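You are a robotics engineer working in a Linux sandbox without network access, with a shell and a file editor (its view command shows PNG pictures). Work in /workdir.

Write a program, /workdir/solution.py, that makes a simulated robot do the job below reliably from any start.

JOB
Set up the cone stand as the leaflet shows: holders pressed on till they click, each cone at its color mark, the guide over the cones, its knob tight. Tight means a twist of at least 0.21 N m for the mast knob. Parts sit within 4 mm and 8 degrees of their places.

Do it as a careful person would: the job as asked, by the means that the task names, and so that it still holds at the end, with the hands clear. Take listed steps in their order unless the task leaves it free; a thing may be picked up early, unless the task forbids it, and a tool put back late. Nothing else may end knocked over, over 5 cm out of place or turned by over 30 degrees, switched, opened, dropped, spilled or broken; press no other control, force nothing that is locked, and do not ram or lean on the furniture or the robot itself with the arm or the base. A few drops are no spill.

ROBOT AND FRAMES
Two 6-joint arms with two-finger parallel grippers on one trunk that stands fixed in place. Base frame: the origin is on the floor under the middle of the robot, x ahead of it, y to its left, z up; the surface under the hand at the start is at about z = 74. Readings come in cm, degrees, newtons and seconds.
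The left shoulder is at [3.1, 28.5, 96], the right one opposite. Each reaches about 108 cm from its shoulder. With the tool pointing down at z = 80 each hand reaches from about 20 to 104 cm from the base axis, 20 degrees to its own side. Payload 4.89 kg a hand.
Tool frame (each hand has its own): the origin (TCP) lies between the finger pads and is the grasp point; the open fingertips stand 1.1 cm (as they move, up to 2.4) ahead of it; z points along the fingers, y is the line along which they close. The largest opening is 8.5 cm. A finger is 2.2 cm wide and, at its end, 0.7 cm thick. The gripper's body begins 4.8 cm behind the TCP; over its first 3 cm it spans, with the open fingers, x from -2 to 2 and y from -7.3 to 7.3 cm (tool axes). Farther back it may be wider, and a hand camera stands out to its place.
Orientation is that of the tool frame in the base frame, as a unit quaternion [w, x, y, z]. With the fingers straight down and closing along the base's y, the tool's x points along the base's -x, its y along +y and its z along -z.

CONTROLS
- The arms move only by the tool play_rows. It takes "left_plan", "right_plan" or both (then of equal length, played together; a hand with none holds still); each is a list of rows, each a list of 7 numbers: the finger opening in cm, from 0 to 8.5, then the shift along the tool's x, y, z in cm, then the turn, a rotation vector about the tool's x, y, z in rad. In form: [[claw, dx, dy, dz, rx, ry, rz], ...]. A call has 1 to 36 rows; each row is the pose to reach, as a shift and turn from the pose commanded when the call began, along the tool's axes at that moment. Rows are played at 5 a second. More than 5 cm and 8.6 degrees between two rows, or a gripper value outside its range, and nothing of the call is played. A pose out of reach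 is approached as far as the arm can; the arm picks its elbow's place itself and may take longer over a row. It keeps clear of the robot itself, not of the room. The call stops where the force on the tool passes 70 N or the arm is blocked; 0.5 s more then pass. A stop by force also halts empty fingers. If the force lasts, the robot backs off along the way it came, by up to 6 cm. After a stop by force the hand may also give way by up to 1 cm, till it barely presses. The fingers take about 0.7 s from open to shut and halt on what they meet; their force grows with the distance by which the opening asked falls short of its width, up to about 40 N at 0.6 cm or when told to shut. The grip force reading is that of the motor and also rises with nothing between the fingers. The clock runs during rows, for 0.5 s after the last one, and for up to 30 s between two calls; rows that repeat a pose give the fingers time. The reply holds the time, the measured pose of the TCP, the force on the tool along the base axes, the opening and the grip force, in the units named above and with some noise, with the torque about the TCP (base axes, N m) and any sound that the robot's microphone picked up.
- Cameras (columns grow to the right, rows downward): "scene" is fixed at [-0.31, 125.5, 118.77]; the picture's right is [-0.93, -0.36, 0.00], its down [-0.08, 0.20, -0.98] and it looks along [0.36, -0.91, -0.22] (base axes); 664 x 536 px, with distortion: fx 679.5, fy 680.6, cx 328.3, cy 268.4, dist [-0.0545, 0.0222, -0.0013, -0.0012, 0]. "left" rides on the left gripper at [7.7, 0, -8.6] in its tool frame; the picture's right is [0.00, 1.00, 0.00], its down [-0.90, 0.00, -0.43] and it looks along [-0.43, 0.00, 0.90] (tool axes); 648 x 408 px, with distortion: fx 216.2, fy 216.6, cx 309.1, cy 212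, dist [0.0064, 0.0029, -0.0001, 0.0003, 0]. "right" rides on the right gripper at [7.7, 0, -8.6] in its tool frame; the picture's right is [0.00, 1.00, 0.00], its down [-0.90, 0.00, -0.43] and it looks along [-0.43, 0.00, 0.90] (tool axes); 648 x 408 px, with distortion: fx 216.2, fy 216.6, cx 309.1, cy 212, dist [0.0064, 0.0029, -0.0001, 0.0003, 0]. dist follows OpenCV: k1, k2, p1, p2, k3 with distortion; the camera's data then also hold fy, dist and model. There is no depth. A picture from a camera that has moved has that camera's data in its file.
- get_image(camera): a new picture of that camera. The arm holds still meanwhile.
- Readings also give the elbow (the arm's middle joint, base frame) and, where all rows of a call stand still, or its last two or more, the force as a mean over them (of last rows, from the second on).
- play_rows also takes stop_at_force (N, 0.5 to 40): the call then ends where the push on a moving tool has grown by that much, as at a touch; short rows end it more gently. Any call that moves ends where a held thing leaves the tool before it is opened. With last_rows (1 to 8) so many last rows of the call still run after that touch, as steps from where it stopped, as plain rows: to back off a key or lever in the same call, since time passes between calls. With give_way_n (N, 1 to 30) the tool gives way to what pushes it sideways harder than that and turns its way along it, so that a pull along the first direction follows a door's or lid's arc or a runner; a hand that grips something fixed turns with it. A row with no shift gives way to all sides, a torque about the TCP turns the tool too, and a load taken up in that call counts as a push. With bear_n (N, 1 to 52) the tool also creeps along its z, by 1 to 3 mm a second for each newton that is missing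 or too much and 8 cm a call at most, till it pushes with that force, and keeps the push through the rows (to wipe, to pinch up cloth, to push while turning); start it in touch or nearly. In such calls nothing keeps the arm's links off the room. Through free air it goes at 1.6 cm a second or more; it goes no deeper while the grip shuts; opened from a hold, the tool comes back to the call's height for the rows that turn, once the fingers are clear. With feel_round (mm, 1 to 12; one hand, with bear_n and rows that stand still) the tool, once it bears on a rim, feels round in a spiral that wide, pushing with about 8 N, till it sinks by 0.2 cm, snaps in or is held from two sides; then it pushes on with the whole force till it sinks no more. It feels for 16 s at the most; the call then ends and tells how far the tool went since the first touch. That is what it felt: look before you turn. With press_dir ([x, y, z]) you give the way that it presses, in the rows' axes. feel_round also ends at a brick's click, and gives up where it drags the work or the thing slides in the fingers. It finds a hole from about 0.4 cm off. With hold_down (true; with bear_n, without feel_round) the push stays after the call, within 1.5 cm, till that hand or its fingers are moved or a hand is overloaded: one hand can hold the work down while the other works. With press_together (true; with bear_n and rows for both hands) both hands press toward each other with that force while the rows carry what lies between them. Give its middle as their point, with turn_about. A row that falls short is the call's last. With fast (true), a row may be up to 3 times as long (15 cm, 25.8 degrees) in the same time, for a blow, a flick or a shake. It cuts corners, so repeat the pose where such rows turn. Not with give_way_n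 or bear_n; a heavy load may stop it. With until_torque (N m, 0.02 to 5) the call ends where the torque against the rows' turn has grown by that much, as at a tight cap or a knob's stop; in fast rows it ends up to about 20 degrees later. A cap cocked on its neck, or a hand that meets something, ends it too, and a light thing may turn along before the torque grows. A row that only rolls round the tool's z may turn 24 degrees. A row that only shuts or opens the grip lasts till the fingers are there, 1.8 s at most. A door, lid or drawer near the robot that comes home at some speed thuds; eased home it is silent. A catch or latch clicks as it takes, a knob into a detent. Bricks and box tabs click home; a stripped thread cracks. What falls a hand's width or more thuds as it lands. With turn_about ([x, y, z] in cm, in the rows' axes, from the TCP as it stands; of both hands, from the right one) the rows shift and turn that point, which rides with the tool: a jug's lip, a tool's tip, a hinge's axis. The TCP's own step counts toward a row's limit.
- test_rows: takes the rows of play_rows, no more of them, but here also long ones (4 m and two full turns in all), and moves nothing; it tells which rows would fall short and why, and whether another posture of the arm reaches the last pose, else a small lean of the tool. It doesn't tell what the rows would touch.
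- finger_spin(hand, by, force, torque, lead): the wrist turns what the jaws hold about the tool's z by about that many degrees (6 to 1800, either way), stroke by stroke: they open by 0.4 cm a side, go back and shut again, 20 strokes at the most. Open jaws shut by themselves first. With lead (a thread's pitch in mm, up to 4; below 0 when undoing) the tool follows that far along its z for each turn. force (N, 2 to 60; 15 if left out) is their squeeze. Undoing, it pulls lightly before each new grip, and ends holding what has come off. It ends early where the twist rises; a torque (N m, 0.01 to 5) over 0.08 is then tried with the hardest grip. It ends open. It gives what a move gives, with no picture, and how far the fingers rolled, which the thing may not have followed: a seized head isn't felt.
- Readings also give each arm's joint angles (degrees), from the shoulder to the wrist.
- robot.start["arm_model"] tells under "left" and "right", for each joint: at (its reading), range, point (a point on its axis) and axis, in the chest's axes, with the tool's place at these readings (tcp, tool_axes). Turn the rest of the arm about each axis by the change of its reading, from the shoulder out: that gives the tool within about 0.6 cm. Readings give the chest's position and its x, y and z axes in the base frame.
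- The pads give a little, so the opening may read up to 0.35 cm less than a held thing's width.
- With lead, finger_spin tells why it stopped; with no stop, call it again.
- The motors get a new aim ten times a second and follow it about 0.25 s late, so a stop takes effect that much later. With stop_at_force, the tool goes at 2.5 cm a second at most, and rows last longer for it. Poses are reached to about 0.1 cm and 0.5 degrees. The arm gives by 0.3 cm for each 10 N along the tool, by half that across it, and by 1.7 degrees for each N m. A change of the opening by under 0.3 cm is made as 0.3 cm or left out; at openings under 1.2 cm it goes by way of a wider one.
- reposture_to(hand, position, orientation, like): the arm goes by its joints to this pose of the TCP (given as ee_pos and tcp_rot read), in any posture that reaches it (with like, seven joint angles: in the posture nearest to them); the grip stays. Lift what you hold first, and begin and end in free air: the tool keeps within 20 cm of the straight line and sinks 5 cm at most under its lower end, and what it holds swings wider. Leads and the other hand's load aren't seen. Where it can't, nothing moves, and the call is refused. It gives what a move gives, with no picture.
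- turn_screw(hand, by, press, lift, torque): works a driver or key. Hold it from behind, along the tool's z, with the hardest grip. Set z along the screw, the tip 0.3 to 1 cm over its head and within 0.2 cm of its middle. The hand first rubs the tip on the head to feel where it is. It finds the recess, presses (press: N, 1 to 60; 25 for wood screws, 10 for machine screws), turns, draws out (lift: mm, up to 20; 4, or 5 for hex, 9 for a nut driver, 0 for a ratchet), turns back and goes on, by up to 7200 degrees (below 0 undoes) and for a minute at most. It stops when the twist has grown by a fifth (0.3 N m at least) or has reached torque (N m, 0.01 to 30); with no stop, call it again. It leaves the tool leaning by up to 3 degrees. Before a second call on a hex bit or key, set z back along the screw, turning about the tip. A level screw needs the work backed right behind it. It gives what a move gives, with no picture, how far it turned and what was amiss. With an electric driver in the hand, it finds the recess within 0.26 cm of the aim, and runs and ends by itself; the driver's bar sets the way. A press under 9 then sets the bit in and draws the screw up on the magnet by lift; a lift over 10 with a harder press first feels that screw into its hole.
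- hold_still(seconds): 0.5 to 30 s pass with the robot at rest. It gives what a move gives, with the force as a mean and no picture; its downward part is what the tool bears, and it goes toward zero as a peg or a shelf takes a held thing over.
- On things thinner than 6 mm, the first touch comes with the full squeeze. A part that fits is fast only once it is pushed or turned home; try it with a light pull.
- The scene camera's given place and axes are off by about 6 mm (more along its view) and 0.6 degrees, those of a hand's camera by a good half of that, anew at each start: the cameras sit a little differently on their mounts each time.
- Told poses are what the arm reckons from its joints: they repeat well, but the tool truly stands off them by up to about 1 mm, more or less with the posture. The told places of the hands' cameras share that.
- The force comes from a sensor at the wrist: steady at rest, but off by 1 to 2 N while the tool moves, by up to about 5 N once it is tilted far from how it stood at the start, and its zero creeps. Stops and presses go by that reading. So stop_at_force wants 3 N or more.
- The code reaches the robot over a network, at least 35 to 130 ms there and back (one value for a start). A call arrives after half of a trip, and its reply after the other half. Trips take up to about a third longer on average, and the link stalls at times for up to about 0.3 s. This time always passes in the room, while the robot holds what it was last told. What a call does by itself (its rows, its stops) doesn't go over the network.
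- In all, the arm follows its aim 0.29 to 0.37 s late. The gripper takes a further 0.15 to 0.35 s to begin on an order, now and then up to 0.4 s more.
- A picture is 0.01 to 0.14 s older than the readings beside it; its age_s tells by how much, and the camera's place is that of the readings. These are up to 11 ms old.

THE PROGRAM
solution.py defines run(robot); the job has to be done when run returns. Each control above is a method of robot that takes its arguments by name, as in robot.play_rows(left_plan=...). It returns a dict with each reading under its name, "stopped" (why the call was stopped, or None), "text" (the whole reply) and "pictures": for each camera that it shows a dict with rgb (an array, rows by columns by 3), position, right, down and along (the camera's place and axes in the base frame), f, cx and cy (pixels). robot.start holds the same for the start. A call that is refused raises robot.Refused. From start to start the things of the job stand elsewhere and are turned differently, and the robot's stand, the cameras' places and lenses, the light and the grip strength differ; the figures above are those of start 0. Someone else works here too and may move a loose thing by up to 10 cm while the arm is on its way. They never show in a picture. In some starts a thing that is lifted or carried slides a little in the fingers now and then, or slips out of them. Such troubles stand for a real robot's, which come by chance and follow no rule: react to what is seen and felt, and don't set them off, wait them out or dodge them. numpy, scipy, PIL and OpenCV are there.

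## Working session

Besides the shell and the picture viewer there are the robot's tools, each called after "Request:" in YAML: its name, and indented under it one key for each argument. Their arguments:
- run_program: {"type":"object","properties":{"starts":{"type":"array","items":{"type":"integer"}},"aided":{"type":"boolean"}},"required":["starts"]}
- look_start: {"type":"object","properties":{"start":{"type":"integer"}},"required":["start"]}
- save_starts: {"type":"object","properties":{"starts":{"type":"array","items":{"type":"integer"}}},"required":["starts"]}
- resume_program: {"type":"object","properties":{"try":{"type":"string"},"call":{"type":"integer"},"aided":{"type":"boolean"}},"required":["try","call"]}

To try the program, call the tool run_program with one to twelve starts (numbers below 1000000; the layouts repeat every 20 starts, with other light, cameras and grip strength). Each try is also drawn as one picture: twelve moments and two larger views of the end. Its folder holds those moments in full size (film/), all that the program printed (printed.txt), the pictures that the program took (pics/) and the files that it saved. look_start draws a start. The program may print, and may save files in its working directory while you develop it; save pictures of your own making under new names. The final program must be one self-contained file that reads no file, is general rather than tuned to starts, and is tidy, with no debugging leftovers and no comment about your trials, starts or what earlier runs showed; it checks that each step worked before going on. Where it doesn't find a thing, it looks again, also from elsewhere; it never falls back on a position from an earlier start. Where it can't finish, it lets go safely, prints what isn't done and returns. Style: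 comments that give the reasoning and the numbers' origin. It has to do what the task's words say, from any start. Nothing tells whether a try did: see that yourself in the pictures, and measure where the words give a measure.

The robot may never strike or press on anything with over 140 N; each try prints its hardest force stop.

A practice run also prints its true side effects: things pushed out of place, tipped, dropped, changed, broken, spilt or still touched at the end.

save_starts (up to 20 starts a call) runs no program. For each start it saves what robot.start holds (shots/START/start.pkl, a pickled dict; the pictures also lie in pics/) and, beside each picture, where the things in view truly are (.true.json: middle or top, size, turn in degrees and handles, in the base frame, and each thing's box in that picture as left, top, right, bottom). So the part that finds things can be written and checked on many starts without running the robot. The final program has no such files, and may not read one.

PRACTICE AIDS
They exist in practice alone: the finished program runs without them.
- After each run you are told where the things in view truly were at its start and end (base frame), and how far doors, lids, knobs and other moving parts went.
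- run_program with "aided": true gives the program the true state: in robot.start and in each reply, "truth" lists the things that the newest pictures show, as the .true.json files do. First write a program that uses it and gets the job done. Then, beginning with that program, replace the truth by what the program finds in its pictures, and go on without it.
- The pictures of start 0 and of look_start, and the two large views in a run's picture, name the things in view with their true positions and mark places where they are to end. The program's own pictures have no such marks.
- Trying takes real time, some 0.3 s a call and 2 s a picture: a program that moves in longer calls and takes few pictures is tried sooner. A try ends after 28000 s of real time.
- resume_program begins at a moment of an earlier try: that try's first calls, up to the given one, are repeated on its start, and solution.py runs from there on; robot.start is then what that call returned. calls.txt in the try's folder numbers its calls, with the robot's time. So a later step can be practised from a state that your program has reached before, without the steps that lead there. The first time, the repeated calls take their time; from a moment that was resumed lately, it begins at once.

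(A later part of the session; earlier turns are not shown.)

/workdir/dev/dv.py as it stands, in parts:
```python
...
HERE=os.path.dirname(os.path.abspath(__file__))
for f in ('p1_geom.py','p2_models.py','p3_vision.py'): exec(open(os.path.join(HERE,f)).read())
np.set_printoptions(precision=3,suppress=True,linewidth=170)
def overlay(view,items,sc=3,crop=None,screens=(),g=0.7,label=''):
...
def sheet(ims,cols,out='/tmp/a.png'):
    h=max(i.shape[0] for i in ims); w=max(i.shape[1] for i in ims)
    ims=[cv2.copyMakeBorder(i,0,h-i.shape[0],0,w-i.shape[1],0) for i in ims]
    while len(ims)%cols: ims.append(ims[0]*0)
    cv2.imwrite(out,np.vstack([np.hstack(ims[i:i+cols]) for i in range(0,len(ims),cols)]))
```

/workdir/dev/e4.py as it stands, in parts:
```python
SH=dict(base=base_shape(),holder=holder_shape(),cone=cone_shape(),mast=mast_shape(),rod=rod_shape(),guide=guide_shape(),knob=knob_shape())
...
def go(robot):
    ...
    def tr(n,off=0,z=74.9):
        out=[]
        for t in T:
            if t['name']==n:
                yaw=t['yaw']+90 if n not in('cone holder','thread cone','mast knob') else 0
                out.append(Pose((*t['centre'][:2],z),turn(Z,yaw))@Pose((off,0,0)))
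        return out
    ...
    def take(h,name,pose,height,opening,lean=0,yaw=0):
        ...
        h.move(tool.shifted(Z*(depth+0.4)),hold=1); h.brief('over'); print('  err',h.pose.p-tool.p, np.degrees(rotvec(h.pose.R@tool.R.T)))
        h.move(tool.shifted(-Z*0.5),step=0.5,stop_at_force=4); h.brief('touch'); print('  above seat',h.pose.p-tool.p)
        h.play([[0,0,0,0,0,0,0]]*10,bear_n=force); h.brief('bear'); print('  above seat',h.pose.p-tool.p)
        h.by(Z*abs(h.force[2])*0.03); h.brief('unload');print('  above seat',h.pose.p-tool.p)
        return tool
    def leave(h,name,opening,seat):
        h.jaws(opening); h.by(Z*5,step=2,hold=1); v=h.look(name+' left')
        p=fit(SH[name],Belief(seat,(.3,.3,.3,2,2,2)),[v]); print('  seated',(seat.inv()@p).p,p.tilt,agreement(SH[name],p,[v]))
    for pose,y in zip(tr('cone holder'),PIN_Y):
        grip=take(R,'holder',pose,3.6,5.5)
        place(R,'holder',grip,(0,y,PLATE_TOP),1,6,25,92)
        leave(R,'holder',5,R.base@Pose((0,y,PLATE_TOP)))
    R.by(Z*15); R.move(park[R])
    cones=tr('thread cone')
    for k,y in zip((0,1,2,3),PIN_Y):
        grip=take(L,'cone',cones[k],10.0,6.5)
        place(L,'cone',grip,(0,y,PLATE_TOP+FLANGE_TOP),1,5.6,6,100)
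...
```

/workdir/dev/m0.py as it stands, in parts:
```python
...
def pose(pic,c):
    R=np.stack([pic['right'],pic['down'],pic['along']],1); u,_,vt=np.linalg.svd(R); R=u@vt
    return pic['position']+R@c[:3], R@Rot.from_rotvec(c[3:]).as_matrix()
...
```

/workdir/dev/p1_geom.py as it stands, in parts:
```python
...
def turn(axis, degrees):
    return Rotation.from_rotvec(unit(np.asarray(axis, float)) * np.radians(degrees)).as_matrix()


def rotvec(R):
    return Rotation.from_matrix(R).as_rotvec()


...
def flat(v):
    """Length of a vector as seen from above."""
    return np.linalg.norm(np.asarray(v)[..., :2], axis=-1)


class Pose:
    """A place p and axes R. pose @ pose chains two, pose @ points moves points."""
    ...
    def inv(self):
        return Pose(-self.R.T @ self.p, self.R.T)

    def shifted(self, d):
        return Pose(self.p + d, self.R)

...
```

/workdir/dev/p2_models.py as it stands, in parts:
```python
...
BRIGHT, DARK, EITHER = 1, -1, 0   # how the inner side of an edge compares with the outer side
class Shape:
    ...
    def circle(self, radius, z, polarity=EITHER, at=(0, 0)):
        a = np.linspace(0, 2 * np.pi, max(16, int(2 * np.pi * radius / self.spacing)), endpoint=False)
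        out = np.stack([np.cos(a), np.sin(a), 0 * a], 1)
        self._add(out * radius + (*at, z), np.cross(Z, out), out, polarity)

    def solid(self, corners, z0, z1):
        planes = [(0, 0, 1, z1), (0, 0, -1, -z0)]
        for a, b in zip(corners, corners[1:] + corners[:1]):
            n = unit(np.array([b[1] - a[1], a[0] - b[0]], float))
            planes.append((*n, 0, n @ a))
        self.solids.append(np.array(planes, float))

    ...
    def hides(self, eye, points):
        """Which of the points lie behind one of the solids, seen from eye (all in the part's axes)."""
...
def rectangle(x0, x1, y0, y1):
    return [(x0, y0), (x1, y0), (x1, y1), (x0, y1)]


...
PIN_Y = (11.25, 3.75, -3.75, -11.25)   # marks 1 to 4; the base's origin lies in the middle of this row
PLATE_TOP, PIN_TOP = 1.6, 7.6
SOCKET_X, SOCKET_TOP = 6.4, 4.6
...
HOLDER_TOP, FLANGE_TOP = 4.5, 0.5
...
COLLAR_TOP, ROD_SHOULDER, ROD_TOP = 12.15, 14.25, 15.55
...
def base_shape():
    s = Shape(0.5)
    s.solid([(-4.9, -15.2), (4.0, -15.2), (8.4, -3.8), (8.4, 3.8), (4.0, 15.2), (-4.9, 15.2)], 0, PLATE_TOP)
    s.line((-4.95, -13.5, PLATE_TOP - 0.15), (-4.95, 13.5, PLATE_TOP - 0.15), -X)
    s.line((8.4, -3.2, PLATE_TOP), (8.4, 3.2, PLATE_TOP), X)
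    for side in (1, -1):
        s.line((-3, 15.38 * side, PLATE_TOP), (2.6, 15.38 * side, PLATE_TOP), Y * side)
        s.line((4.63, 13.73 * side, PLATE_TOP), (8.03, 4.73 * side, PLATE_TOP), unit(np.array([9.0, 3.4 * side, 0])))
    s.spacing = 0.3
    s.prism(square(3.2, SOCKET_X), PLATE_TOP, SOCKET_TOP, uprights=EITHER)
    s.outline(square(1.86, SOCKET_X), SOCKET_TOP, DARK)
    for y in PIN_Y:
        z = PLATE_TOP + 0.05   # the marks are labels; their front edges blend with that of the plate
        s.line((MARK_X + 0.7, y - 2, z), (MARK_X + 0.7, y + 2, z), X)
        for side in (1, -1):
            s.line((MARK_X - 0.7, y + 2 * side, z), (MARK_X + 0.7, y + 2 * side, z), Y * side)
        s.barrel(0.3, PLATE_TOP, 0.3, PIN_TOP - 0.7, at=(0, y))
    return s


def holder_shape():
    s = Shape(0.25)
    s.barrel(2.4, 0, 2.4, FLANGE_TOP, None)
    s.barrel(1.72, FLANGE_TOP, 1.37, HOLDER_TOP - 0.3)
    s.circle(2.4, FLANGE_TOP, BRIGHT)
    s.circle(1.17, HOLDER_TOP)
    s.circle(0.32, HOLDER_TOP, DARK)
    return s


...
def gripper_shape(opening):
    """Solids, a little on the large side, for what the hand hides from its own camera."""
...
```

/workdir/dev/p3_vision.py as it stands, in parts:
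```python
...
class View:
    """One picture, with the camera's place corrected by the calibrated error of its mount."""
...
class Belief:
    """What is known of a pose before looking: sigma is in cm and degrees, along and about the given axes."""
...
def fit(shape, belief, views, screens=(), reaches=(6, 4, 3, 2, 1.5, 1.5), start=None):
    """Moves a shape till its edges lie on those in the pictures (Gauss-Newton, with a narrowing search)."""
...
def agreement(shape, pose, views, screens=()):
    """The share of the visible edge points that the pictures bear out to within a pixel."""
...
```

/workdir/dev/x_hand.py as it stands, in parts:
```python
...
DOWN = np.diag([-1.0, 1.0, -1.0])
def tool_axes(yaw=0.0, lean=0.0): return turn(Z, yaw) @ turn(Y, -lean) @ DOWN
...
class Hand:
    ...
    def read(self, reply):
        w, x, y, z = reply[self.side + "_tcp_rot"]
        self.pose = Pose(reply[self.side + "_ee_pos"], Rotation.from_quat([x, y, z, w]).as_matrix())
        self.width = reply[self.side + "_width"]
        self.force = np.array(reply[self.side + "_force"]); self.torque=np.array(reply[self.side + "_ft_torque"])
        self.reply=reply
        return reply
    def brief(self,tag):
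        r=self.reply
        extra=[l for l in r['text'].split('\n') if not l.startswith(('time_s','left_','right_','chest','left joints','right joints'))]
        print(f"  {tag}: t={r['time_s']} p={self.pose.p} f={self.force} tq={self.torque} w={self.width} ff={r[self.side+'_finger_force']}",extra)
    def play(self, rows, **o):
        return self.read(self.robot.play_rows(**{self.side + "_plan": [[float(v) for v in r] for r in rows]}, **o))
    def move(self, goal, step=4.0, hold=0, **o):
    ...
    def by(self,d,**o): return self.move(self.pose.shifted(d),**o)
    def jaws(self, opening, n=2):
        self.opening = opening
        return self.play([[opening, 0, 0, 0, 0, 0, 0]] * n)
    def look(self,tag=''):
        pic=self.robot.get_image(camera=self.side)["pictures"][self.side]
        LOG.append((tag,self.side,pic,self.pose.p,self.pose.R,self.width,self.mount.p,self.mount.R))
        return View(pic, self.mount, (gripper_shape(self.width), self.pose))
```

View /workdir/runs/007_start0/film.png

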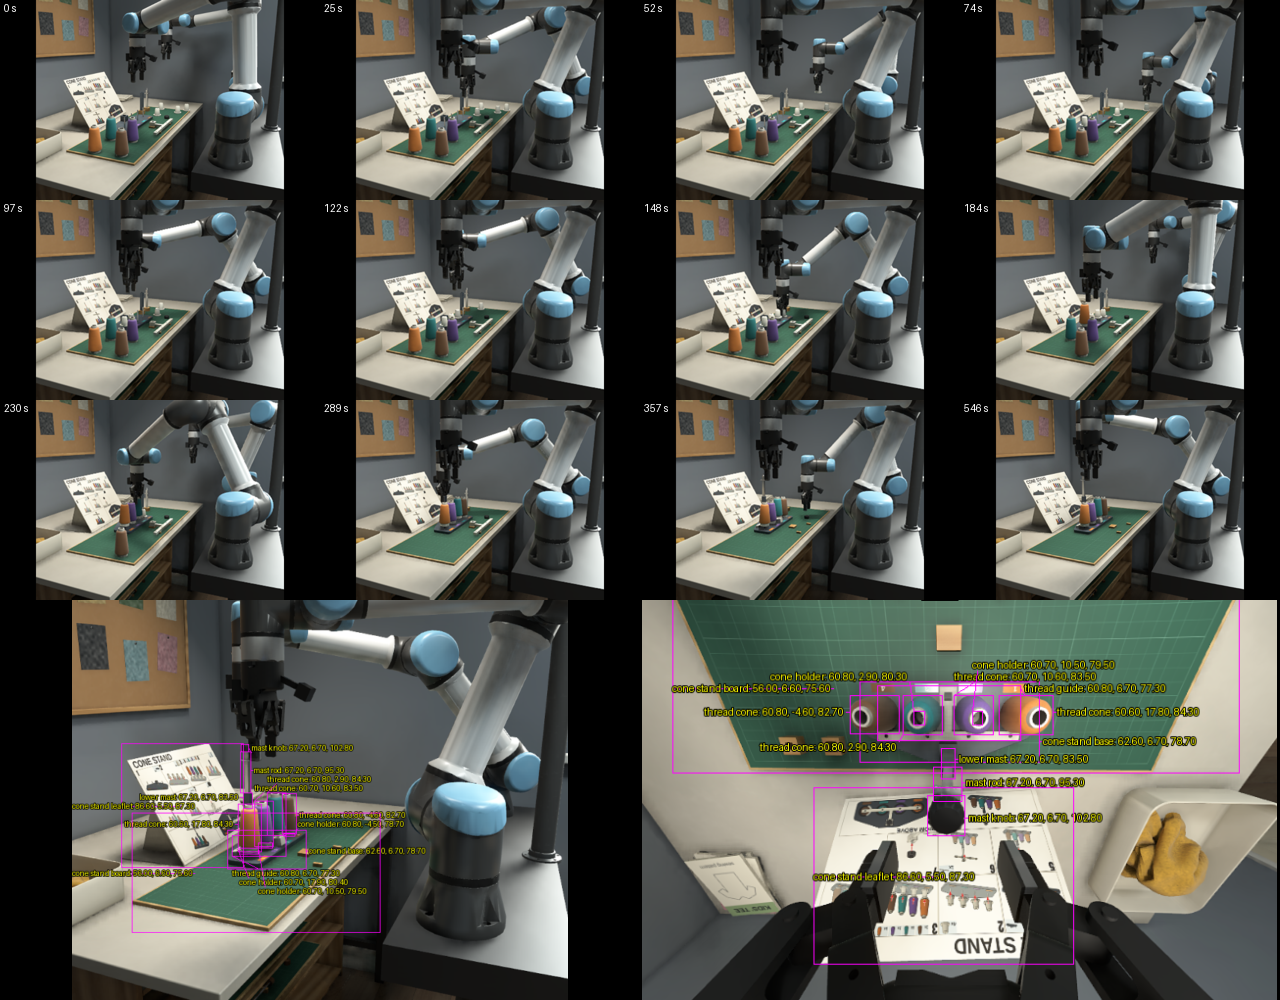

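```bash
cd /workdir/dev; cat >> dv.py <<'E'
def load(run):
    import glob
    d=glob.glob(os.path.join(HERE,'../runs/%03d_*'%run))[0]
    out=[]
    for tag,side,pic,p,R,w,mp,mR in pickle.load(open(d+'/log.pkl','rb')):
        v=View(pic,Pose(mp,mR),(gripper_shape(w),Pose(p,R))); v.tag=tag; v.side=side; v.tool=Pose(p,R); v.width=w; out.append(v)
    return out
def crop(v,x0=220,x1=400,y0=130,y1=330,sc=2.5,g=0.7,im=None):
    im=cv2.resize(v.rgb[y0:y1,x0:x1,::-1],None,fx=sc,fy=sc,interpolation=cv2.INTER_CUBIC); im=(255*(np.clip(im,0,255)/255)**g).astype(np.uint8)[::-1,::-1].copy()
    cv2.putText(im,v.tag,(3,14),0,0.5,(0,255,255),1); return im
E
python3 - <<'E'
from dv import *
V=load(7); print([(i,v.tag) for i,v in enumerate(V)][10:])
sheet([crop(V[i],sc=2) for i in (11,12,25,28,44,48,51,52,53,55,56,57,58,60,-1)],5)
E
```

```text
[(10, 'holder hover'), (11, 'holder at'), (12, 'holder over'), (13, 'holder left'), (14, 'holder hover'), (15, 'holder at'), (16, 'holder over'), (17, 'holder left'), (18, 'holder hover'), (19, 'holder at'), (20, 'holder over'), (21, 'holder left'), (22, 'holder hover'), (23, 'holder at'), (24, 'holder over'), (25, 'holder left'), (26, 'cone hover'), (27, 'cone at'), (28, 'cone over'), (29, 'cone left'), (30, 'cone hover'), (31, 'cone at'), (32, 'cone over'), (33, 'cone left'), (34, 'cone hover'), (35, 'cone at'), (36, 'cone over'), (37, 'cone left'), (38, 'cone hover'), (39, 'cone at'), (40, 'cone over'), (41, 'cone left'), (42, 'mast hover'), (43, 'mast at'), (44, 'mast over'), (45, 'mast left'), (46, 'rod hover'), (47, 'rod at'), (48, 'rod over'), (49, 'rod left'), (50, 'guide hover'), (51, 'guide at'), (52, 'guide over'), (53, 'guide left'), (54, 'knob hover'), (55, 'knob at'), (56, 'knob over'), (57, 'spun'), (58, 'spun'), (59, 'spun'), (60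, 'end')]
```

View /tmp/a.png

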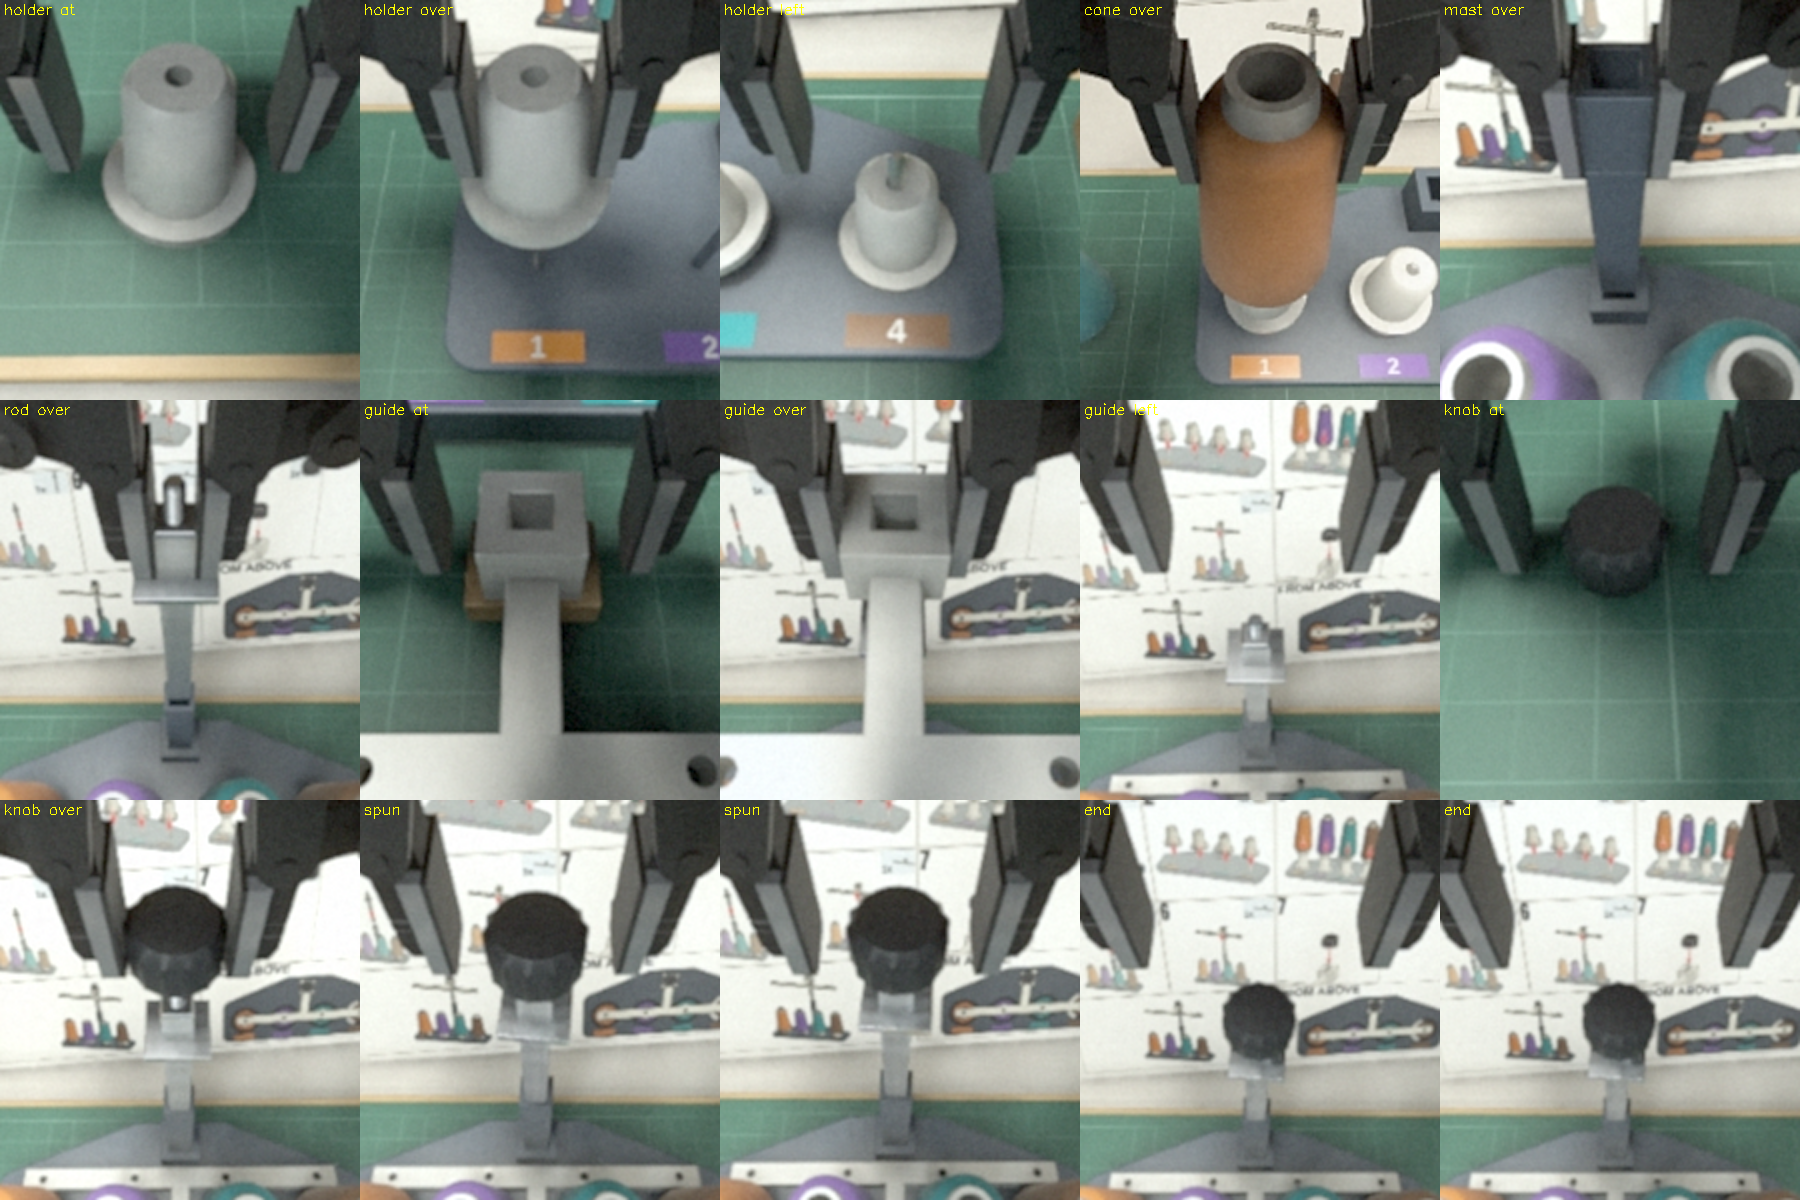

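```bash
cd /workdir/dev; grep -E "shut:|lift:" ../runs/007_start0/printed.txt | head -4 | cut -c1-120; python3 - <<'E'
from dv import *
V=load(7); sh=holder_shape(); ims=[]
for i in (11,15,19,23):
    a,v=V[i],V[i+1]
    p0=fit(sh,Belief(Pose((*a.tool.p[:2],74.97)),(1,1,.02,.05,.05,1)),[a]); g0=a.tool.inv()@p0
    p1=fit(sh,Belief(p0,(1,1,1,10,10,1)),[a]); print('free at',(p1.p-p0.p),np.degrees(rotvec(p1.R)))
    for st in (0,4):
        s=v.tool@g0@Pose((0,0,0),turn(Y,st))
        p=fit(sh,Belief(v.tool@g0,(1,.1,1,1,20,1),v.tool.R),[v],start=s,reaches=(8,6,6,4,4,3,2,2,1.5,1.5)); d=(v.tool@g0).inv()@p
        print(i,g0.p,st,d.p,np.degrees(rotvec(d.R)),agreement(sh,p,[v]))
    if i<16: ims+=[overlay(a,[(sh,p0)],4,(420,520)),overlay(v,[(sh,p)],4,(420,520))]
sheet(ims,4)
E
```

```text
  shut: t=49.4 p=[ 46.67 -26.83  78.63] f=[0.1 0.2 0.3] tq=[-0.02  0.04  0.  ] w=3.24 ff=40.0 []
  lift: t=50.8 p=[ 46.66 -26.83  82.55] f=[ 0.4  0.  -0.5] tq=[-0.02  0.08  0.  ] w=3.24 ff=40.3 []
  shut: t=77.4 p=[ 42.84 -34.89  78.49] f=[0.2 0.  0.1] tq=[0.   0.03 0.01] w=3.24 ff=40.4 []
  lift: t=78.8 p=[ 42.87 -34.91  82.47] f=[ 0.1 -0.3 -0.6] tq=[0.04 0.04 0.01] w=3.24 ff=39.9 []
free at [-0.016  0.     0.035] [ 0.026 -0.151 -0.   ]
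11 [ 0.081 -0.101  3.624] 0 [ 0.022  0.094 -0.537] [-0.427  0.     0.   ] 0.7696055027497685
11 [ 0.081 -0.101  3.624] 4 [ 0.022  0.094 -0.538] [-0.43   0.019  0.   ] 0.7762221700723774
free at [-0.013 -0.005  0.024] [-0.1   -0.048 -0.   ]
15 [-0.035 -0.039  3.509] 0 [ 0.066  0.035 -0.575] [-0.07   0.134  0.001] 0.786069196418446
15 [-0.035 -0.039  3.509] 4 [ 0.067  0.034 -0.58 ] [-0.085  0.183  0.001] 0.7862020219962362
free at [-0.024 -0.005  0.044] [-0.145  0.011 -0.   ]
19 [-0.005  0.005  3.605] 0 [ 0.033 -0.001 -0.523] [-0.245 -1.5    0.002] 0.7480327191896186
19 [-0.005  0.005  3.605] 4 [ 0.037  0.001 -0.531] [-0.221 -1.527  0.002] 0.7418754610495337
free at [-0.017 -0.004  0.021] [-0.109  0.104 -0.   ]
23 [0.028 0.002 3.573] 0 [ 0.066  0.033 -0.454] [ 0.546 -5.84   0.062] 0.6894263646402593
23 [0.028 0.002 3.573] 4 [ 0.065  0.033 -0.448] [ 0.573 -5.882  0.066] 0.6809168192471112
```

View /tmp/a.png

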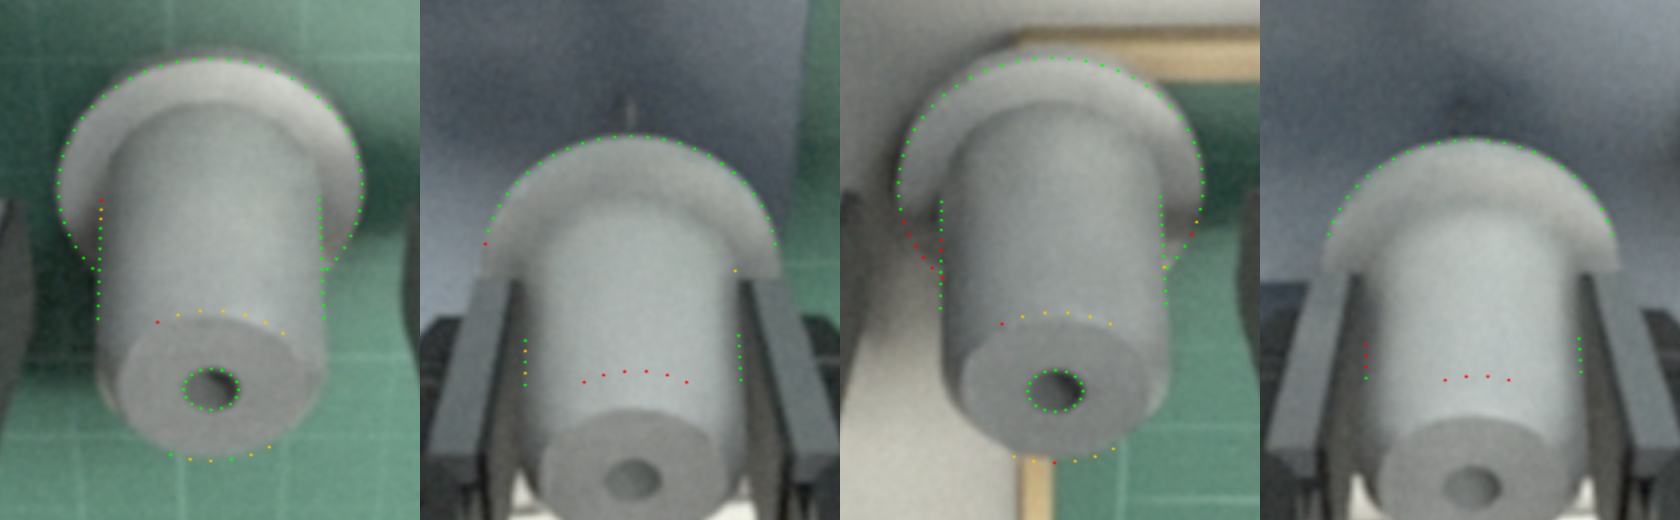

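```bash
cd /workdir/dev; python3 - <<'E'
s=open('p2_models.py').read()
s=s.replace("""    s.circle(2.4, FLANGE_TOP, BRIGHT)
""","""    s.circle(2.4, 0)
    s.circle(2.4, FLANGE_TOP, BRIGHT)
""").replace("s.circle(1.17, HOLDER_TOP)","s.circle(1.2, HOLDER_TOP)")
a=s.index("    for side in (1, -1):\n        s.solid(rectangle(-1.25")
b=s.index("    return s",a)
s=s[:a]+"""    for side in (1, -1):
        s.solid(rectangle(-1.2, 1.2, *sorted((side * (w + 0.02), side * (w + 1.0)))), tip - 3.9, tip + 0.1)
        s.solid(rectangle(-0.9, 0.9, *sorted((side * (w + 0.5), side * (w + 1.7)))), tip - 4.0, tip - 1.8)
        s.solid(rectangle(-1.5, 1.5, *sorted((side * (w + 0.3), side * (w + 3.4)))), -9.0, tip - 4.0)
        s.solid(rectangle(-2.1, 2.1, *sorted((side * (w + 0.1), side * (w + 1.8)))), -9.0, tip - 3.7)
    s.solid(rectangle(-2.1, 2.1, -w - 0.5, w + 0.5), -9.0, -3.6)
    s.solid(rectangle(-3.2, 3.2, -4.0, 4.0), -12.0, -6.3)
"""+s[b:]
open('p2_models.py','w').write(s)
from dv import *
V=load(7); ims=[]
for i in (0,11,12,48):
    v=V[i]; yy,xx=np.mgrid[0:408:1,0:648:1]
    d=np.stack([(xx-309.1)/216.2,(yy-212)/216.6,0*xx+1],-1).reshape(-1,3); P=v.camera@(d*25)
    sh,po=v.screens[0]; m=sh.hides(po.inv()@v.camera.p,po.inv()@P).reshape(408,648).astype(np.uint8)
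    im=(255*(v.rgb[:,:,::-1]/255)**0.6).astype(np.uint8).copy()
    cv2.drawContours(im,cv2.findContours(m,cv2.RETR_LIST,cv2.CHAIN_APPROX_NONE)[0],-1,(0,0,255),1); ims.append(im[200:,50:570])
sheet(ims,2)
E
cat > e5.py <<'E'
def run(robot):
    R=Hand(robot,'right'); rng=np.random.default_rng(0)
    aim=R.pose
    def cmd(goal,n=2,hold=1):
        nonlocal aim
        d=aim.inv()@goal; w=rotvec(d.R)
        R.play([[8.5,*(d.p*k/n),*(w*k/n)] for k in list(range(1,n+1))+[n]*hold]); aim=goal
        print('cmd',goal.p,'err',R.pose.p-goal.p,np.degrees(rotvec(R.pose.R@goal.R.T)),R.force)
    g=Pose((62,-10,100),DOWN); cmd(g,12)
    for i in range(3):
        R.read(robot.hold_still(seconds=0.5)); print('   still',R.pose.p-g.p,np.degrees(rotvec(R.pose.R@g.R.T)),R.force,R.torque)
    for i in range(3): cmd(g,1,0)
    for d in (Z*-3,Z*3,X*3,-X*3,Y*3,-Y*3): g=g.shifted(d); cmd(g)
    print('small')
    for d in [X*0.04]*4+[-X*0.04]*4+[Y*0.04]*3+[-Y*0.04]*3: g=g.shifted(d); cmd(g,1,1)
    for p,l in (((83,0,104.5),0),((83,0,104.5),8),((81,0,104.5),0),((83.3,11.3,106),30),((83.3,11.3,106),20)):
        d=R.pose.inv()@Pose(p,tool_axes(0,l))
        print(p,l,robot.test_rows(right_plan=[[8.5,*map(float,d.p),*map(float,rotvec(d.R))]]))
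E
cat p1_geom.py p2_models.py p3_vision.py x_hand.py e5.py > ../solution.py
```

```text
(no output)
```

View /tmp/a.png

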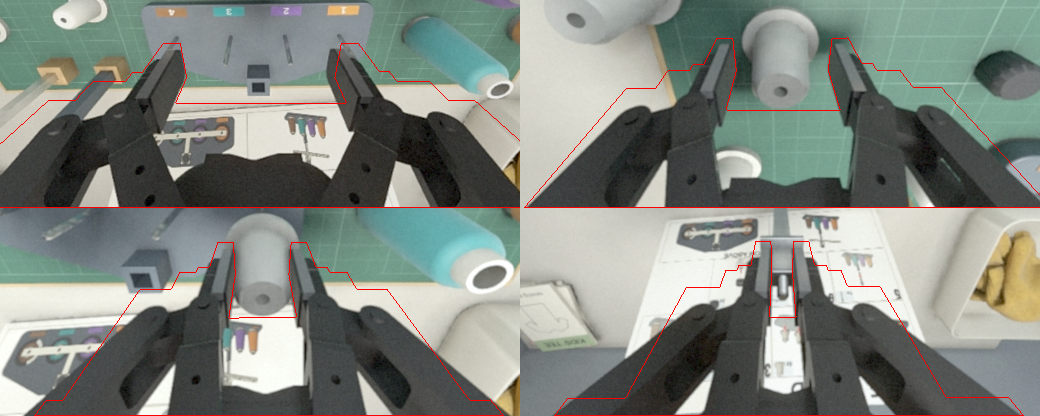

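Request:
run_program:
  starts: [0]
  aided: true

```text
start 0: the program ran to its end; ended at 35 s after 32 calls; force stops 0; side effects: none; picture: runs/008_start0/film.png
truly, at the start (base frame, cm): cone stand base middle [62.6, 6.7, 78.7], turned -90.0 degrees; thread cone middle [59.7, 44.8, 80.6], turned 145.0 degrees; thread cone middle [50.7, 28.5, 80.6], turned 177.0 degrees; thread cone middle [60.8, 30.3, 80.6], turned 144.0 degrees; thread cone middle [47.8, 43.5, 80.6], turned 114.0 degrees; lower mast middle [66.7, -15.3, 81.9], turned -90.0 degrees; mast rod middle [66.8, -23.3, 82.7], turned -90.0 degrees; thread guide middle [47.0, 6.6, 77.0], turned -90.0 degrees; cone holder middle [46.5, -26.8, 77.1], turned 90.0 degrees; cone holder middle [42.8, -34.9, 77.1], turned 17.0 degrees; cone holder middle [56.5, -16.0, 77.1], turned 45.0 degrees; cone holder middle [59.7, -30.9, 77.1], turned 136.0 degrees; mast knob middle [48.7, -11.9, 75.8], turned 90.0 degrees; cone stand board middle [56.0, 6.6, 75.6], turned -90.0 degrees; cone stand leaflet middle [86.6, 5.5, 87.3], turned -85.0 degrees
truly, at the end (base frame, cm): cone stand base middle [62.6, 6.7, 78.7], turned -90.0 degrees; thread cone middle [59.7, 44.8, 80.6], turned 145.0 degrees; thread cone middle [50.7, 28.5, 80.6], turned 177.0 degrees; thread cone middle [60.8, 30.3, 80.6], turned 144.0 degrees; thread cone middle [47.8, 43.5, 80.6], turned 114.0 degrees; lower mast middle [66.7, -15.3, 81.9], turned -90.0 degrees; mast rod middle [66.8, -23.3, 82.7], turned -90.0 degrees; thread guide middle [47.0, 6.6, 77.0], turned -90.0 degrees; cone holder middle [46.5, -26.8, 77.1], turned 90.0 degrees; cone holder middle [42.8, -34.9, 77.1], turned 17.0 degrees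; cone holder middle [56.5, -16.0, 77.1], turned 45.0 degrees; cone holder middle [59.7, -30.9, 77.1], turned 136.0 degrees; mast knob middle [48.7, -11.9, 75.8], turned 90.0 degrees; cone stand board middle [56.0, 6.6, 75.6], turned -90.0 degrees; cone stand leaflet middle [86.6, 5.5, 87.3], turned -85.0 degrees
 at its end (1 is at the shoulder); short by 0.5 cm and 0.0 degrees; no clear posture reaches the last pose from here; it does with the tool turned by [28.0, 0.0, 10.0] degrees about the base axes)', 'right hand would fall short': 'row 1 (row 1: joint 3 at its end (1 is at the shoulder); short by 0.5 cm and 0.0 degrees; no clear posture reaches the last pose from here; it does with the tool turned by [28.0, 0.0, 10.0] degrees about the base axes)', 'truth': [{'name': 'cone stand base', 'centre': [62.6, 6.7, 78.7], 'size': [31.0, 13.5, 7.6], 'yaw': -90.0, 'tilt': 0, 'foot_top_z': [74.9, 82.5]}, {'name': 'thread cone', 'centre': [59.7, 44.8, 80.6], 'size': [5.7, 5.4, 11.4], 'yaw': 145.0, 'tilt': 0, 'foot_top_z': [74.9, 86.3]}, {'name': 'thread cone', 'centre': [50.7, 28.5, 80.6], 'size': [5.7, 5.4, 11.4], 'yaw': 177.0, 'tilt': 0, 'foot_top_z': [74.9, 86.3]}, {'name': 'thread cone', 'centre': [60.8, 30.3, 80.6], 'size': [5.7, 5.4, 11.4], 'yaw': 144.0, 'tilt': 0, 'foot_top_z': [74.9, 86.3]}, {'name': 'thread cone', 'centre': [47.8, 43.5, 80.6], 'size': [5.7, 5.4, 11.4], 'yaw': 114.0, 'tilt': 0, 'foot_top_z': [74.9, 86.3]}, {'name': 'lower mast', 'centre': [66.7, -15.3, 81.9], 'size': [1.8, 1.8, 14.0], 'yaw': -90.0, 'tilt': 0, 'foot_top_z': [74.9, 88.9]}, {'name': 'mast rod', 'centre': [66.8, -23.3, 82.7], 'size': [2.6, 2.6, 15.6], 'yaw': -90.0, 'tilt': 0, 'foot_top_z': [74.9, 90.4]}, {'name': 'thread guide', 'centre': [47.0, 6.6, 77.0], 'size': [25.6, 8.6, 2.2], 'yaw':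 -90.0, 'tilt': 0, 'foot_top_z': [75.9, 78.1]}, {'name': 'cone holder', 'centre': [46.5, -26.8, 77.1], 'size': [4.8, 4.6, 4.5], 'yaw': 90.0, 'tilt': 0, 'foot_top_z': [74.9, 79.4]}, {'name': 'cone holder', 'centre': [42.8, -34.9, 77.1], 'size': [4.8, 4.6, 4.5], 'yaw': 17.0, 'tilt': 0, 'foot_top_z': [74.9, 79.4]}, {'name': 'cone holder', 'centre': [56.5, -16.0, 77.1], 'size': [4.8, 4.6, 4.5], 'yaw': 45.0, 'tilt': 0, 'foot_top_z': [74.9, 79.4]}, {'name': 'cone holder', 'centre': [59.7, -30.9, 77.1], 'size': [4.8, 4.6, 4.5], 'yaw': 136.0, 'tilt': 0, 'foot_top_z': [74.9, 79.4]}, {'name': 'mast knob', 'centre': [48.7, -11.9, 75.8], 'size': [3.0, 2.9, 1.8], 'yaw': 90.0, 'tilt': 0, 'foot_top_z': [74.9, 76.7]}, {'name': 'cone stand board', 'centre': [56.0, 6.6, 75.6], 'size': [84.0, 32.0, 3.3], 'yaw': -90.0, 'tilt': 0, 'foot_top_z': [74.0, 77.3]}, {'name': 'cone stand leaflet', 'centre': [86.6, 5.5, 87.3], 'size': [42.0, 19.3, 26.5], 'yaw': -85.0, 'tilt': 0, 'foot_top_z': [74.0, 100.5]}], 'pictures': {}}
```

```bash
cd /workdir; cut -c1-260 runs/008_start0/printed.txt
```

```text
cmd [ 62. -10. 100.] err [-0.1   0.04  0.02] [0. 0. 0.] [ 0.  -0.2  0.1]
   still [-0.08  0.    0.03] [0.229 0.115 0.   ] [ 0.1 -0.3  0. ] [ 0.04  0.01 -0.01]
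   still [-0.09  0.    0.03] [0.229 0.115 0.   ] [ 0.4 -0.2  0.1] [ 0.02  0.05 -0.01]
   still [-0.09  0.    0.03] [0.229 0.115 0.   ] [ 0.4 -0.3  0. ] [ 0.03  0.05 -0.01]
cmd [ 62. -10. 100.] err [-0.09  0.    0.03] [0.229 0.115 0.   ] [ 0.4 -0.1 -0.1]
cmd [ 62. -10. 100.] err [-0.09  0.    0.03] [0.229 0.115 0.   ] [ 0.2 -0.3 -0.2]
cmd [ 62. -10. 100.] err [-0.09  0.    0.03] [0.229 0.115 0.   ] [ 0.4 -0.3  0.1]
cmd [ 62. -10.  97.] err [-0.04  0.    0.02] [0.229 0.115 0.   ] [ 0.  -0.1 -0.1]
cmd [ 62. -10. 100.] err [-0.07 -0.02  0.04] [0.229 0.115 0.   ] [ 0.2 -0.2 -0.7]
cmd [ 65. -10. 100.] err [ 0.   -0.01 -0.04] [0.115 0.229 0.   ] [-0.1 -0.1  0. ]
cmd [ 62. -10. 100.] err [-0.03  0.    0.05] [0.229 0.115 0.   ] [ 0.4 -0.2 -0.1]
cmd [ 62.  -7. 100.] err [-0.02  0.    0.03] [0.115 0.229 0.   ] [ 0.4 -0.6 -0.1]
cmd [ 62. -10. 100.] err [-0.07 -0.05  0.07] [0.229 0.115 0.   ] [ 0.3  0.  -0.4]
small
cmd [ 62.04 -10.   100.  ] err [-0.11 -0.03  0.06] [0.229 0.115 0.   ] [ 0.1  0.  -0.3]
cmd [ 62.08 -10.   100.  ] err [-0.06  0.01  0.03] [0.229 0.115 0.   ] [ 0.1  0.3 -0.3]
cmd [ 62.12 -10.   100.  ] err [-0.1   0.01  0.03] [0.229 0.115 0.   ] [ 0.3  0.  -0.3]
cmd [ 62.16 -10.   100.  ] err [ 0.01 -0.04  0.04] [0.229 0.115 0.   ] [-0.1  0.1 -0.5]
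cmd [ 62.12 -10.   100.  ] err [-0.05 -0.07  0.03] [0.229 0.115 0.   ] [ 0.2  0.4 -0.4]
cmd [ 62.08 -10.   100.  ] err [-0.01 -0.08  0.03] [0.229 0.115 0.   ] [ 0.1  0.5 -0.4]
cmd [ 62.04 -10.   100.  ] err [-0.01  0.02  0.03] [0.229 0.115 0.   ] [ 0.   0.  -0.1]
cmd [ 62. -10. 100.] err [-0.07 -0.01  0.04] [0.229 0.115 0.   ] [ 0.2  0.  -0.2]
cmd [ 62.    -9.96 100.  ] err [-0.07 -0.05  0.04] [0.229 0.115 0.   ] [ 0.2  0.1 -0.3]
cmd [ 62.    -9.92 100.  ] err [-0.07 -0.09  0.04] [0.229 0.115 0.   ] [0.2 0.1 0.1]
cmd [ 62.    -9.88 100.  ] err [-0.02 -0.01  0.02] [0.229 0.115 0.   ] [ 0.4 -0.1 -0.2]
cmd [ 62.    -9.92 100.  ] err [-0.02  0.03  0.02] [0.229 0.115 0.   ] [ 0.   0.3 -0.3]
cmd [ 62.    -9.96 100.  ] err [-0.04 -0.06  0.05] [0.229 0.115 0.   ] [ 0.1  0.  -0.3]
cmd [ 62. -10. 100.] err [-0.04 -0.01  0.05] [0.229 0.115 0.   ] [ 0.1  0.1 -0.2]
(83, 0, 104.5) 0 {'stopped': None, 'text': 'right hand would fall short: row 1 (row 1: joint 3 at its end (1 is at the shoulder); short by 1.6 cm and 0.0 degrees; no clear posture reaches the last pose from here; it does with the tool turned by [21.0, -21.0, 0
(83, 0, 104.5) 8 {'stopped': None, 'text': 'every row is in reach', 'every row is in reach': '', 'truth': [{'name': 'cone stand base', 'centre': [62.6, 6.7, 78.7], 'size': [31.0, 13.5, 7.6], 'yaw': -90.0, 'tilt': 0, 'foot_top_z': [74.9, 82.5]}, {'name': 'threa
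(81, 0, 104.5) 0 {'stopped': None, 'text': 'every row is in reach', 'every row is in reach': '', 'truth': [{'name': 'cone stand base', 'centre': [62.6, 6.7, 78.7], 'size': [31.0, 13.5, 7.6], 'yaw': -90.0, 'tilt': 0, 'foot_top_z': [74.9, 82.5]}, {'name': 'threa
(83.3, 11.3, 106) 30 {'stopped': None, 'text': 'every row is in reach', 'every row is in reach': '', 'truth': [{'name': 'cone stand base', 'centre': [62.6, 6.7, 78.7], 'size': [31.0, 13.5, 7.6], 'yaw': -90.0, 'tilt': 0, 'foot_top_z': [74.9, 82.5]}, {'name': 't
(83.3, 11.3, 106) 20 {'stopped': None, 'text': 'right hand would fall short: row 1 (row 1: joint 3 at its end (1 is at the shoulder); short by 0.5 cm and 0.0 degrees; no clear posture reaches the last pose from here; it does with the tool turned by [28.0, 0.0,
```

```bash
cd /workdir/dev; sed -i 's/s.solid(rectangle(-2.1, 2.1, -w - 0.5, w + 0.5), -9.0, -3.6)/s.solid(rectangle(-2.1, 2.1, -w - 0.5, w + 0.5), -9.0, -5.3)/' p2_models.py
python3 - <<'E'
s=open('e4.py').read()
a=s.index("    for pose,y in zip(tr('cone holder')")
s=s[:a]+'''
    def fine(h,goal,tip):
        for i in range(3):
            h.move(goal,hold=1)
            e=(h.pose@tip)-(goal@tip)
            if flat(e)<0.04: break
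        return e
    def trial(h,name,grip,seat,depth,offs,force):
        tool=seat@grip.inv()
        h.move(Pose((*h.pose.p[:2],max(tool.p[2]+depth+3,h.pose.p[2])),h.pose.R))
        h.move(Pose((*tool.p[:2],h.pose.p[2]),tool.R))
        for dx,dy,yaw in offs:
            t=Pose(seat.p+[dx,dy,0],turn(Z,yaw)@seat.R)@grip.inv()
            e=fine(h,t.shifted(Z*(depth+0.4)),grip.p)
            h.by(-Z*1.6,step=0.4,stop_at_force=5)
            left=h.pose.p[2]-tool.p[2]-depth
            print(name,(dx,dy,yaw),'err',e[:2],'sunk %.2f'%-left,h.force,bool(h.reply['stopped']))
            if left>-0.7:
                h.play([[0,0,0,0,0,0,0]]*3,bear_n=force,feel_round=4); h.brief('feel')
                print('   sunk %.2f'%-(h.pose.p[2]-tool.p[2]-depth),'at',(h.pose@grip.p)[:2]-seat.p[:2])
            if (dx,dy,yaw)!=offs[-1]:
                h.by(Z*(tool.p[2]+depth+1-h.pose.p[2]),step=1)
        h.move(tool.shifted(-Z*0.3),step=0.5,stop_at_force=12); h.brief('home'); print('  above seat',h.pose.p-tool.p)
        h.by(Z*abs(h.force[2])*0.03)
    def loose(h,name,seat,tag):
        v=h.look(tag); p=fit(SH[name],Belief(seat,(.2,.2,.03,1,1,3)),[v],reaches=(10,8,6,4,3,2,1.5,1.5)); print(tag,(seat.inv()@p).p,np.degrees(rotvec(p.R)),agreement(SH[name],p,[v])); return p
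    grip=take(R,'holder',tr('cone holder')[2],3.6,5.5)
    trial(R,'holder',grip,R.base@Pose((0,PIN_Y[3],PLATE_TOP)),6,[(0,0,0),(0.1,0,0),(0,0.2,0),(-0.3,0,0),(0,0,1)],10)
    R.play([[0,0,0,0,0,0,0]]*15,bear_n=25); R.brief('bear'); R.by(Z*0.75); R.brief('unload'); R.jaws(5); R.by(Z*8)
    grip=take(R,'mast',tr('lower mast')[0],13,4)
    seat=R.base@Pose((SOCKET_X,0,PLATE_TOP))
    trial(R,'mast',grip,seat,3,[(0,0,0),(0.1,0,0),(0,0.1,0),(0,-0.2,0),(-0.25,0,0),(0,0,4),(0,0,0.1)],10)
    R.jaws(4); R.by(Z*5,hold=1); mast=loose(R,'mast',seat,'mast in')
    grip=take(R,'rod',tr('mast rod')[0],14.8,4)
    seat=mast@Pose((0,0,11))
    trial(R,'rod',grip,seat,3,[(0,0,0),(0.1,0,0),(0,0.1,0),(0,-0.2,0),(-0.25,0,0),(0,0,4),(0,0,0.1)],10)
    R.jaws(4); R.by(Z*4,hold=1); rod=loose(R,'rod',seat,'rod in')
    R.by(-X*15)
    grip=take(R,'guide',R.guide,2.6,5)
    R.by(Z*26)
    seat=rod@Pose((0,0,COLLAR_TOP))
    trial(R,'guide',grip,seat,2.1,[(0,0,0),(0.1,0,0),(0,0.1,0),(0,-0.2,0),(-0.25,0,0),(0,0,4),(0,0,0.1)],10)
    R.jaws(5); R.by(Z*4,hold=1); g=loose(R,'guide',seat,'guide in')
'''
open('e6.py','w').write(s)
E
cat p1_geom.py p2_models.py p3_vision.py x_hand.py e6.py > ../solution.py
```

```text
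(no output)
```

Request:
run_program:
  starts: [0]
  aided: true

```text
start 0: the program ran to its end; ended at 417 s after 200 calls; force stops 0; side effects: none; picture: runs/009_start0/film.png
truly, at the start (base frame, cm): cone stand base middle [62.6, 6.7, 78.7], turned -90.0 degrees; thread cone middle [59.7, 44.8, 80.6], turned 145.0 degrees; thread cone middle [50.7, 28.5, 80.6], turned 177.0 degrees; thread cone middle [60.8, 30.3, 80.6], turned 144.0 degrees; thread cone middle [47.8, 43.5, 80.6], turned 114.0 degrees; lower mast middle [66.7, -15.3, 81.9], turned -90.0 degrees; mast rod middle [66.8, -23.3, 82.7], turned -90.0 degrees; thread guide middle [47.0, 6.6, 77.0], turned -90.0 degrees; cone holder middle [46.5, -26.8, 77.1], turned 90.0 degrees; cone holder middle [42.8, -34.9, 77.1], turned 17.0 degrees; cone holder middle [56.5, -16.0, 77.1], turned 45.0 degrees; cone holder middle [59.7, -30.9, 77.1], turned 136.0 degrees; mast knob middle [48.7, -11.9, 75.8], turned 90.0 degrees; cone stand board middle [56.0, 6.6, 75.6], turned -90.0 degrees; cone stand leaflet middle [86.6, 5.5, 87.3], turned -85.0 degrees
truly, at the end (base frame, cm): cone stand base middle [62.6, 6.7, 78.7], turned -90.0 degrees; thread cone middle [59.7, 44.8, 80.6], turned 145.0 degrees; thread cone middle [50.7, 28.5, 80.6], turned 177.0 degrees; thread cone middle [60.8, 30.3, 80.6], turned 144.0 degrees; thread cone middle [47.8, 43.5, 80.6], turned 114.0 degrees; lower mast middle [67.0, 6.7, 83.5], turned -90.0 degrees; mast rod middle [66.6, 6.7, 95.3], turned -90.0 degrees; thread guide middle [63.5, 6.7, 100.6], turned -90.0 degrees; cone holder middle [46.5, -26.8, 77.1], turned 90.0 degrees; cone holder middle [42.8, -34.9, 77.1], turned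 17.0 degrees; cone holder middle [60.8, -4.5, 78.7], turned 43.0 degrees; cone holder middle [59.8, -30.9, 77.1], turned 136.0 degrees; mast knob middle [48.7, -11.9, 75.8], turned 90.0 degrees; cone stand leaflet middle [86.6, 5.5, 87.3], turned -85.0 degrees; cone stand board middle [56.0, 6.6, 75.6], turned -90.0 degrees
5  -0.027]
rod (0, 0, 4) err [-0.033 -0.07 ] sunk 0.02 [0.1 0.1 0.9] True
  feel: t=280.1 p=[ 67.42   6.96 102.32] f=[-0.2 -0.5  1.1] tq=[0.03 0.01 0.  ] w=1.2 ff=40.2 ['the right tool went since the first touch: [0.11, 0.46, -2.99]', 'stopped in row 3 (right hand): it sank and bears again, or is held from two sides; the commanded pose is now the measured one']
   sunk 3.03 at [0.123 0.175]
rod (0, 0, 0.1) err [-0.009 -0.017] sunk 1.17 [ 0.4  0.  -0.9] False
  home: t=286.4 p=[ 67.31   6.68 102.32] f=[ 0.1 -0.2  3.5] tq=[0.   0.09 0.01] w=1.2 ff=39.6 []
  above seat [-0.005  0.044 -0.027]
rod in [ 0.003  0.008 -0.005] [ 0.134 -0.094  0.962] 0.5986271323042855
guide hover [50.062  6.545 75.985] 0.43722463863774036 0.8779095841267579
guide at [50.061  6.559 75.985] 0.4713558695446982 0.7188498855691119 tcp [50.09  6.53 78.6 ]
  shut: t=300.7 p=[50.09  6.53 78.6 ] f=[0. 0. 0.] tq=[-0.03 -0.01  0.01] w=2.81 ff=39.7 []
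  lift: t=302.1 p=[50.1   6.53 82.55] f=[-0.1 -0.3 -1.4] tq=[ 0.03 -0.02  0.  ] w=2.81 ff=39.8 []
guide (0, 0, 0) err [0.   0.03] sunk 1.21 [ 0.   0.1 -0.6] False
guide (0.1, 0, 0) err [0.005 0.001] sunk 1.21 [ 0.1 -0.3 -0.6] False
guide (0, 0.1, 0) err [0.02  0.081] sunk -0.02 [-0.1 -0.3  0.9] True
  feel: t=340.0 p=[ 67.34   6.87 104.43] f=[-0.1 -0.3  7.3] tq=[-0.07  0.03  0.01] w=2.81 ff=39.5 ['the right tool went since the first touch: [0.06, 0.1, 0.0]']
   sunk 0.01 at [0.091 0.256]
guide (0, -0.2, 0) err [-0.015 -0.008] sunk -0.02 [0.2 0.1 0.6] True
  feel: t=362.3 p=[ 67.22   6.53 104.42] f=[-0.1  0.   7.1] tq=[0.05 0.   0.01] w=2.81 ff=39.8 ['the right tool went since the first touch: [-0.04, 0.11, -0.01]']
   sunk 0.02 at [-0.039 -0.068]
guide (-0.25, 0, 0) err [ 0.026 -0.019] sunk -0.03 [ 0.4 -0.1  0.6] True
  feel: t=383.4 p=[ 67.07   6.69 104.43] f=[ 0.3 -0.1  7.2] tq=[-0.05 -0.06  0.  ] w=2.81 ff=39.5 ['the right tool went since the first touch: [0.01, 0.08, -0.01]']
   sunk 0.01 at [-0.178  0.087]
guide (0, 0, 4) err [-0.095  0.035] sunk -0.01 [ 0.5 -0.1  0.7] True
  feel: t=406.8 p=[ 67.25   6.67 104.42] f=[ 0.5 -0.1  7.3] tq=[-0.01 -0.03  0.01] w=2.81 ff=39.9 ['the right tool went since the first touch: [0.05, -0.03, -0.01]']
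   sunk 0.02 at [0.021 0.046]
guide (0, 0, 0.1) err [ 0.016 -0.034] sunk 1.17 [ 0.5 -0.2 -0.5] False
  home: t=412.1 p=[ 67.22   6.55 102.4 ] f=[ 0.3 -0.4  7.1] tq=[-0.02  0.19  0.01] w=2.81 ff=39.8 []
  above seat [-0.044 -0.063  0.065]
guide in [0.042 0.073 0.002] [ 0.071 -0.059  1.826] 0.17615391560684954
```

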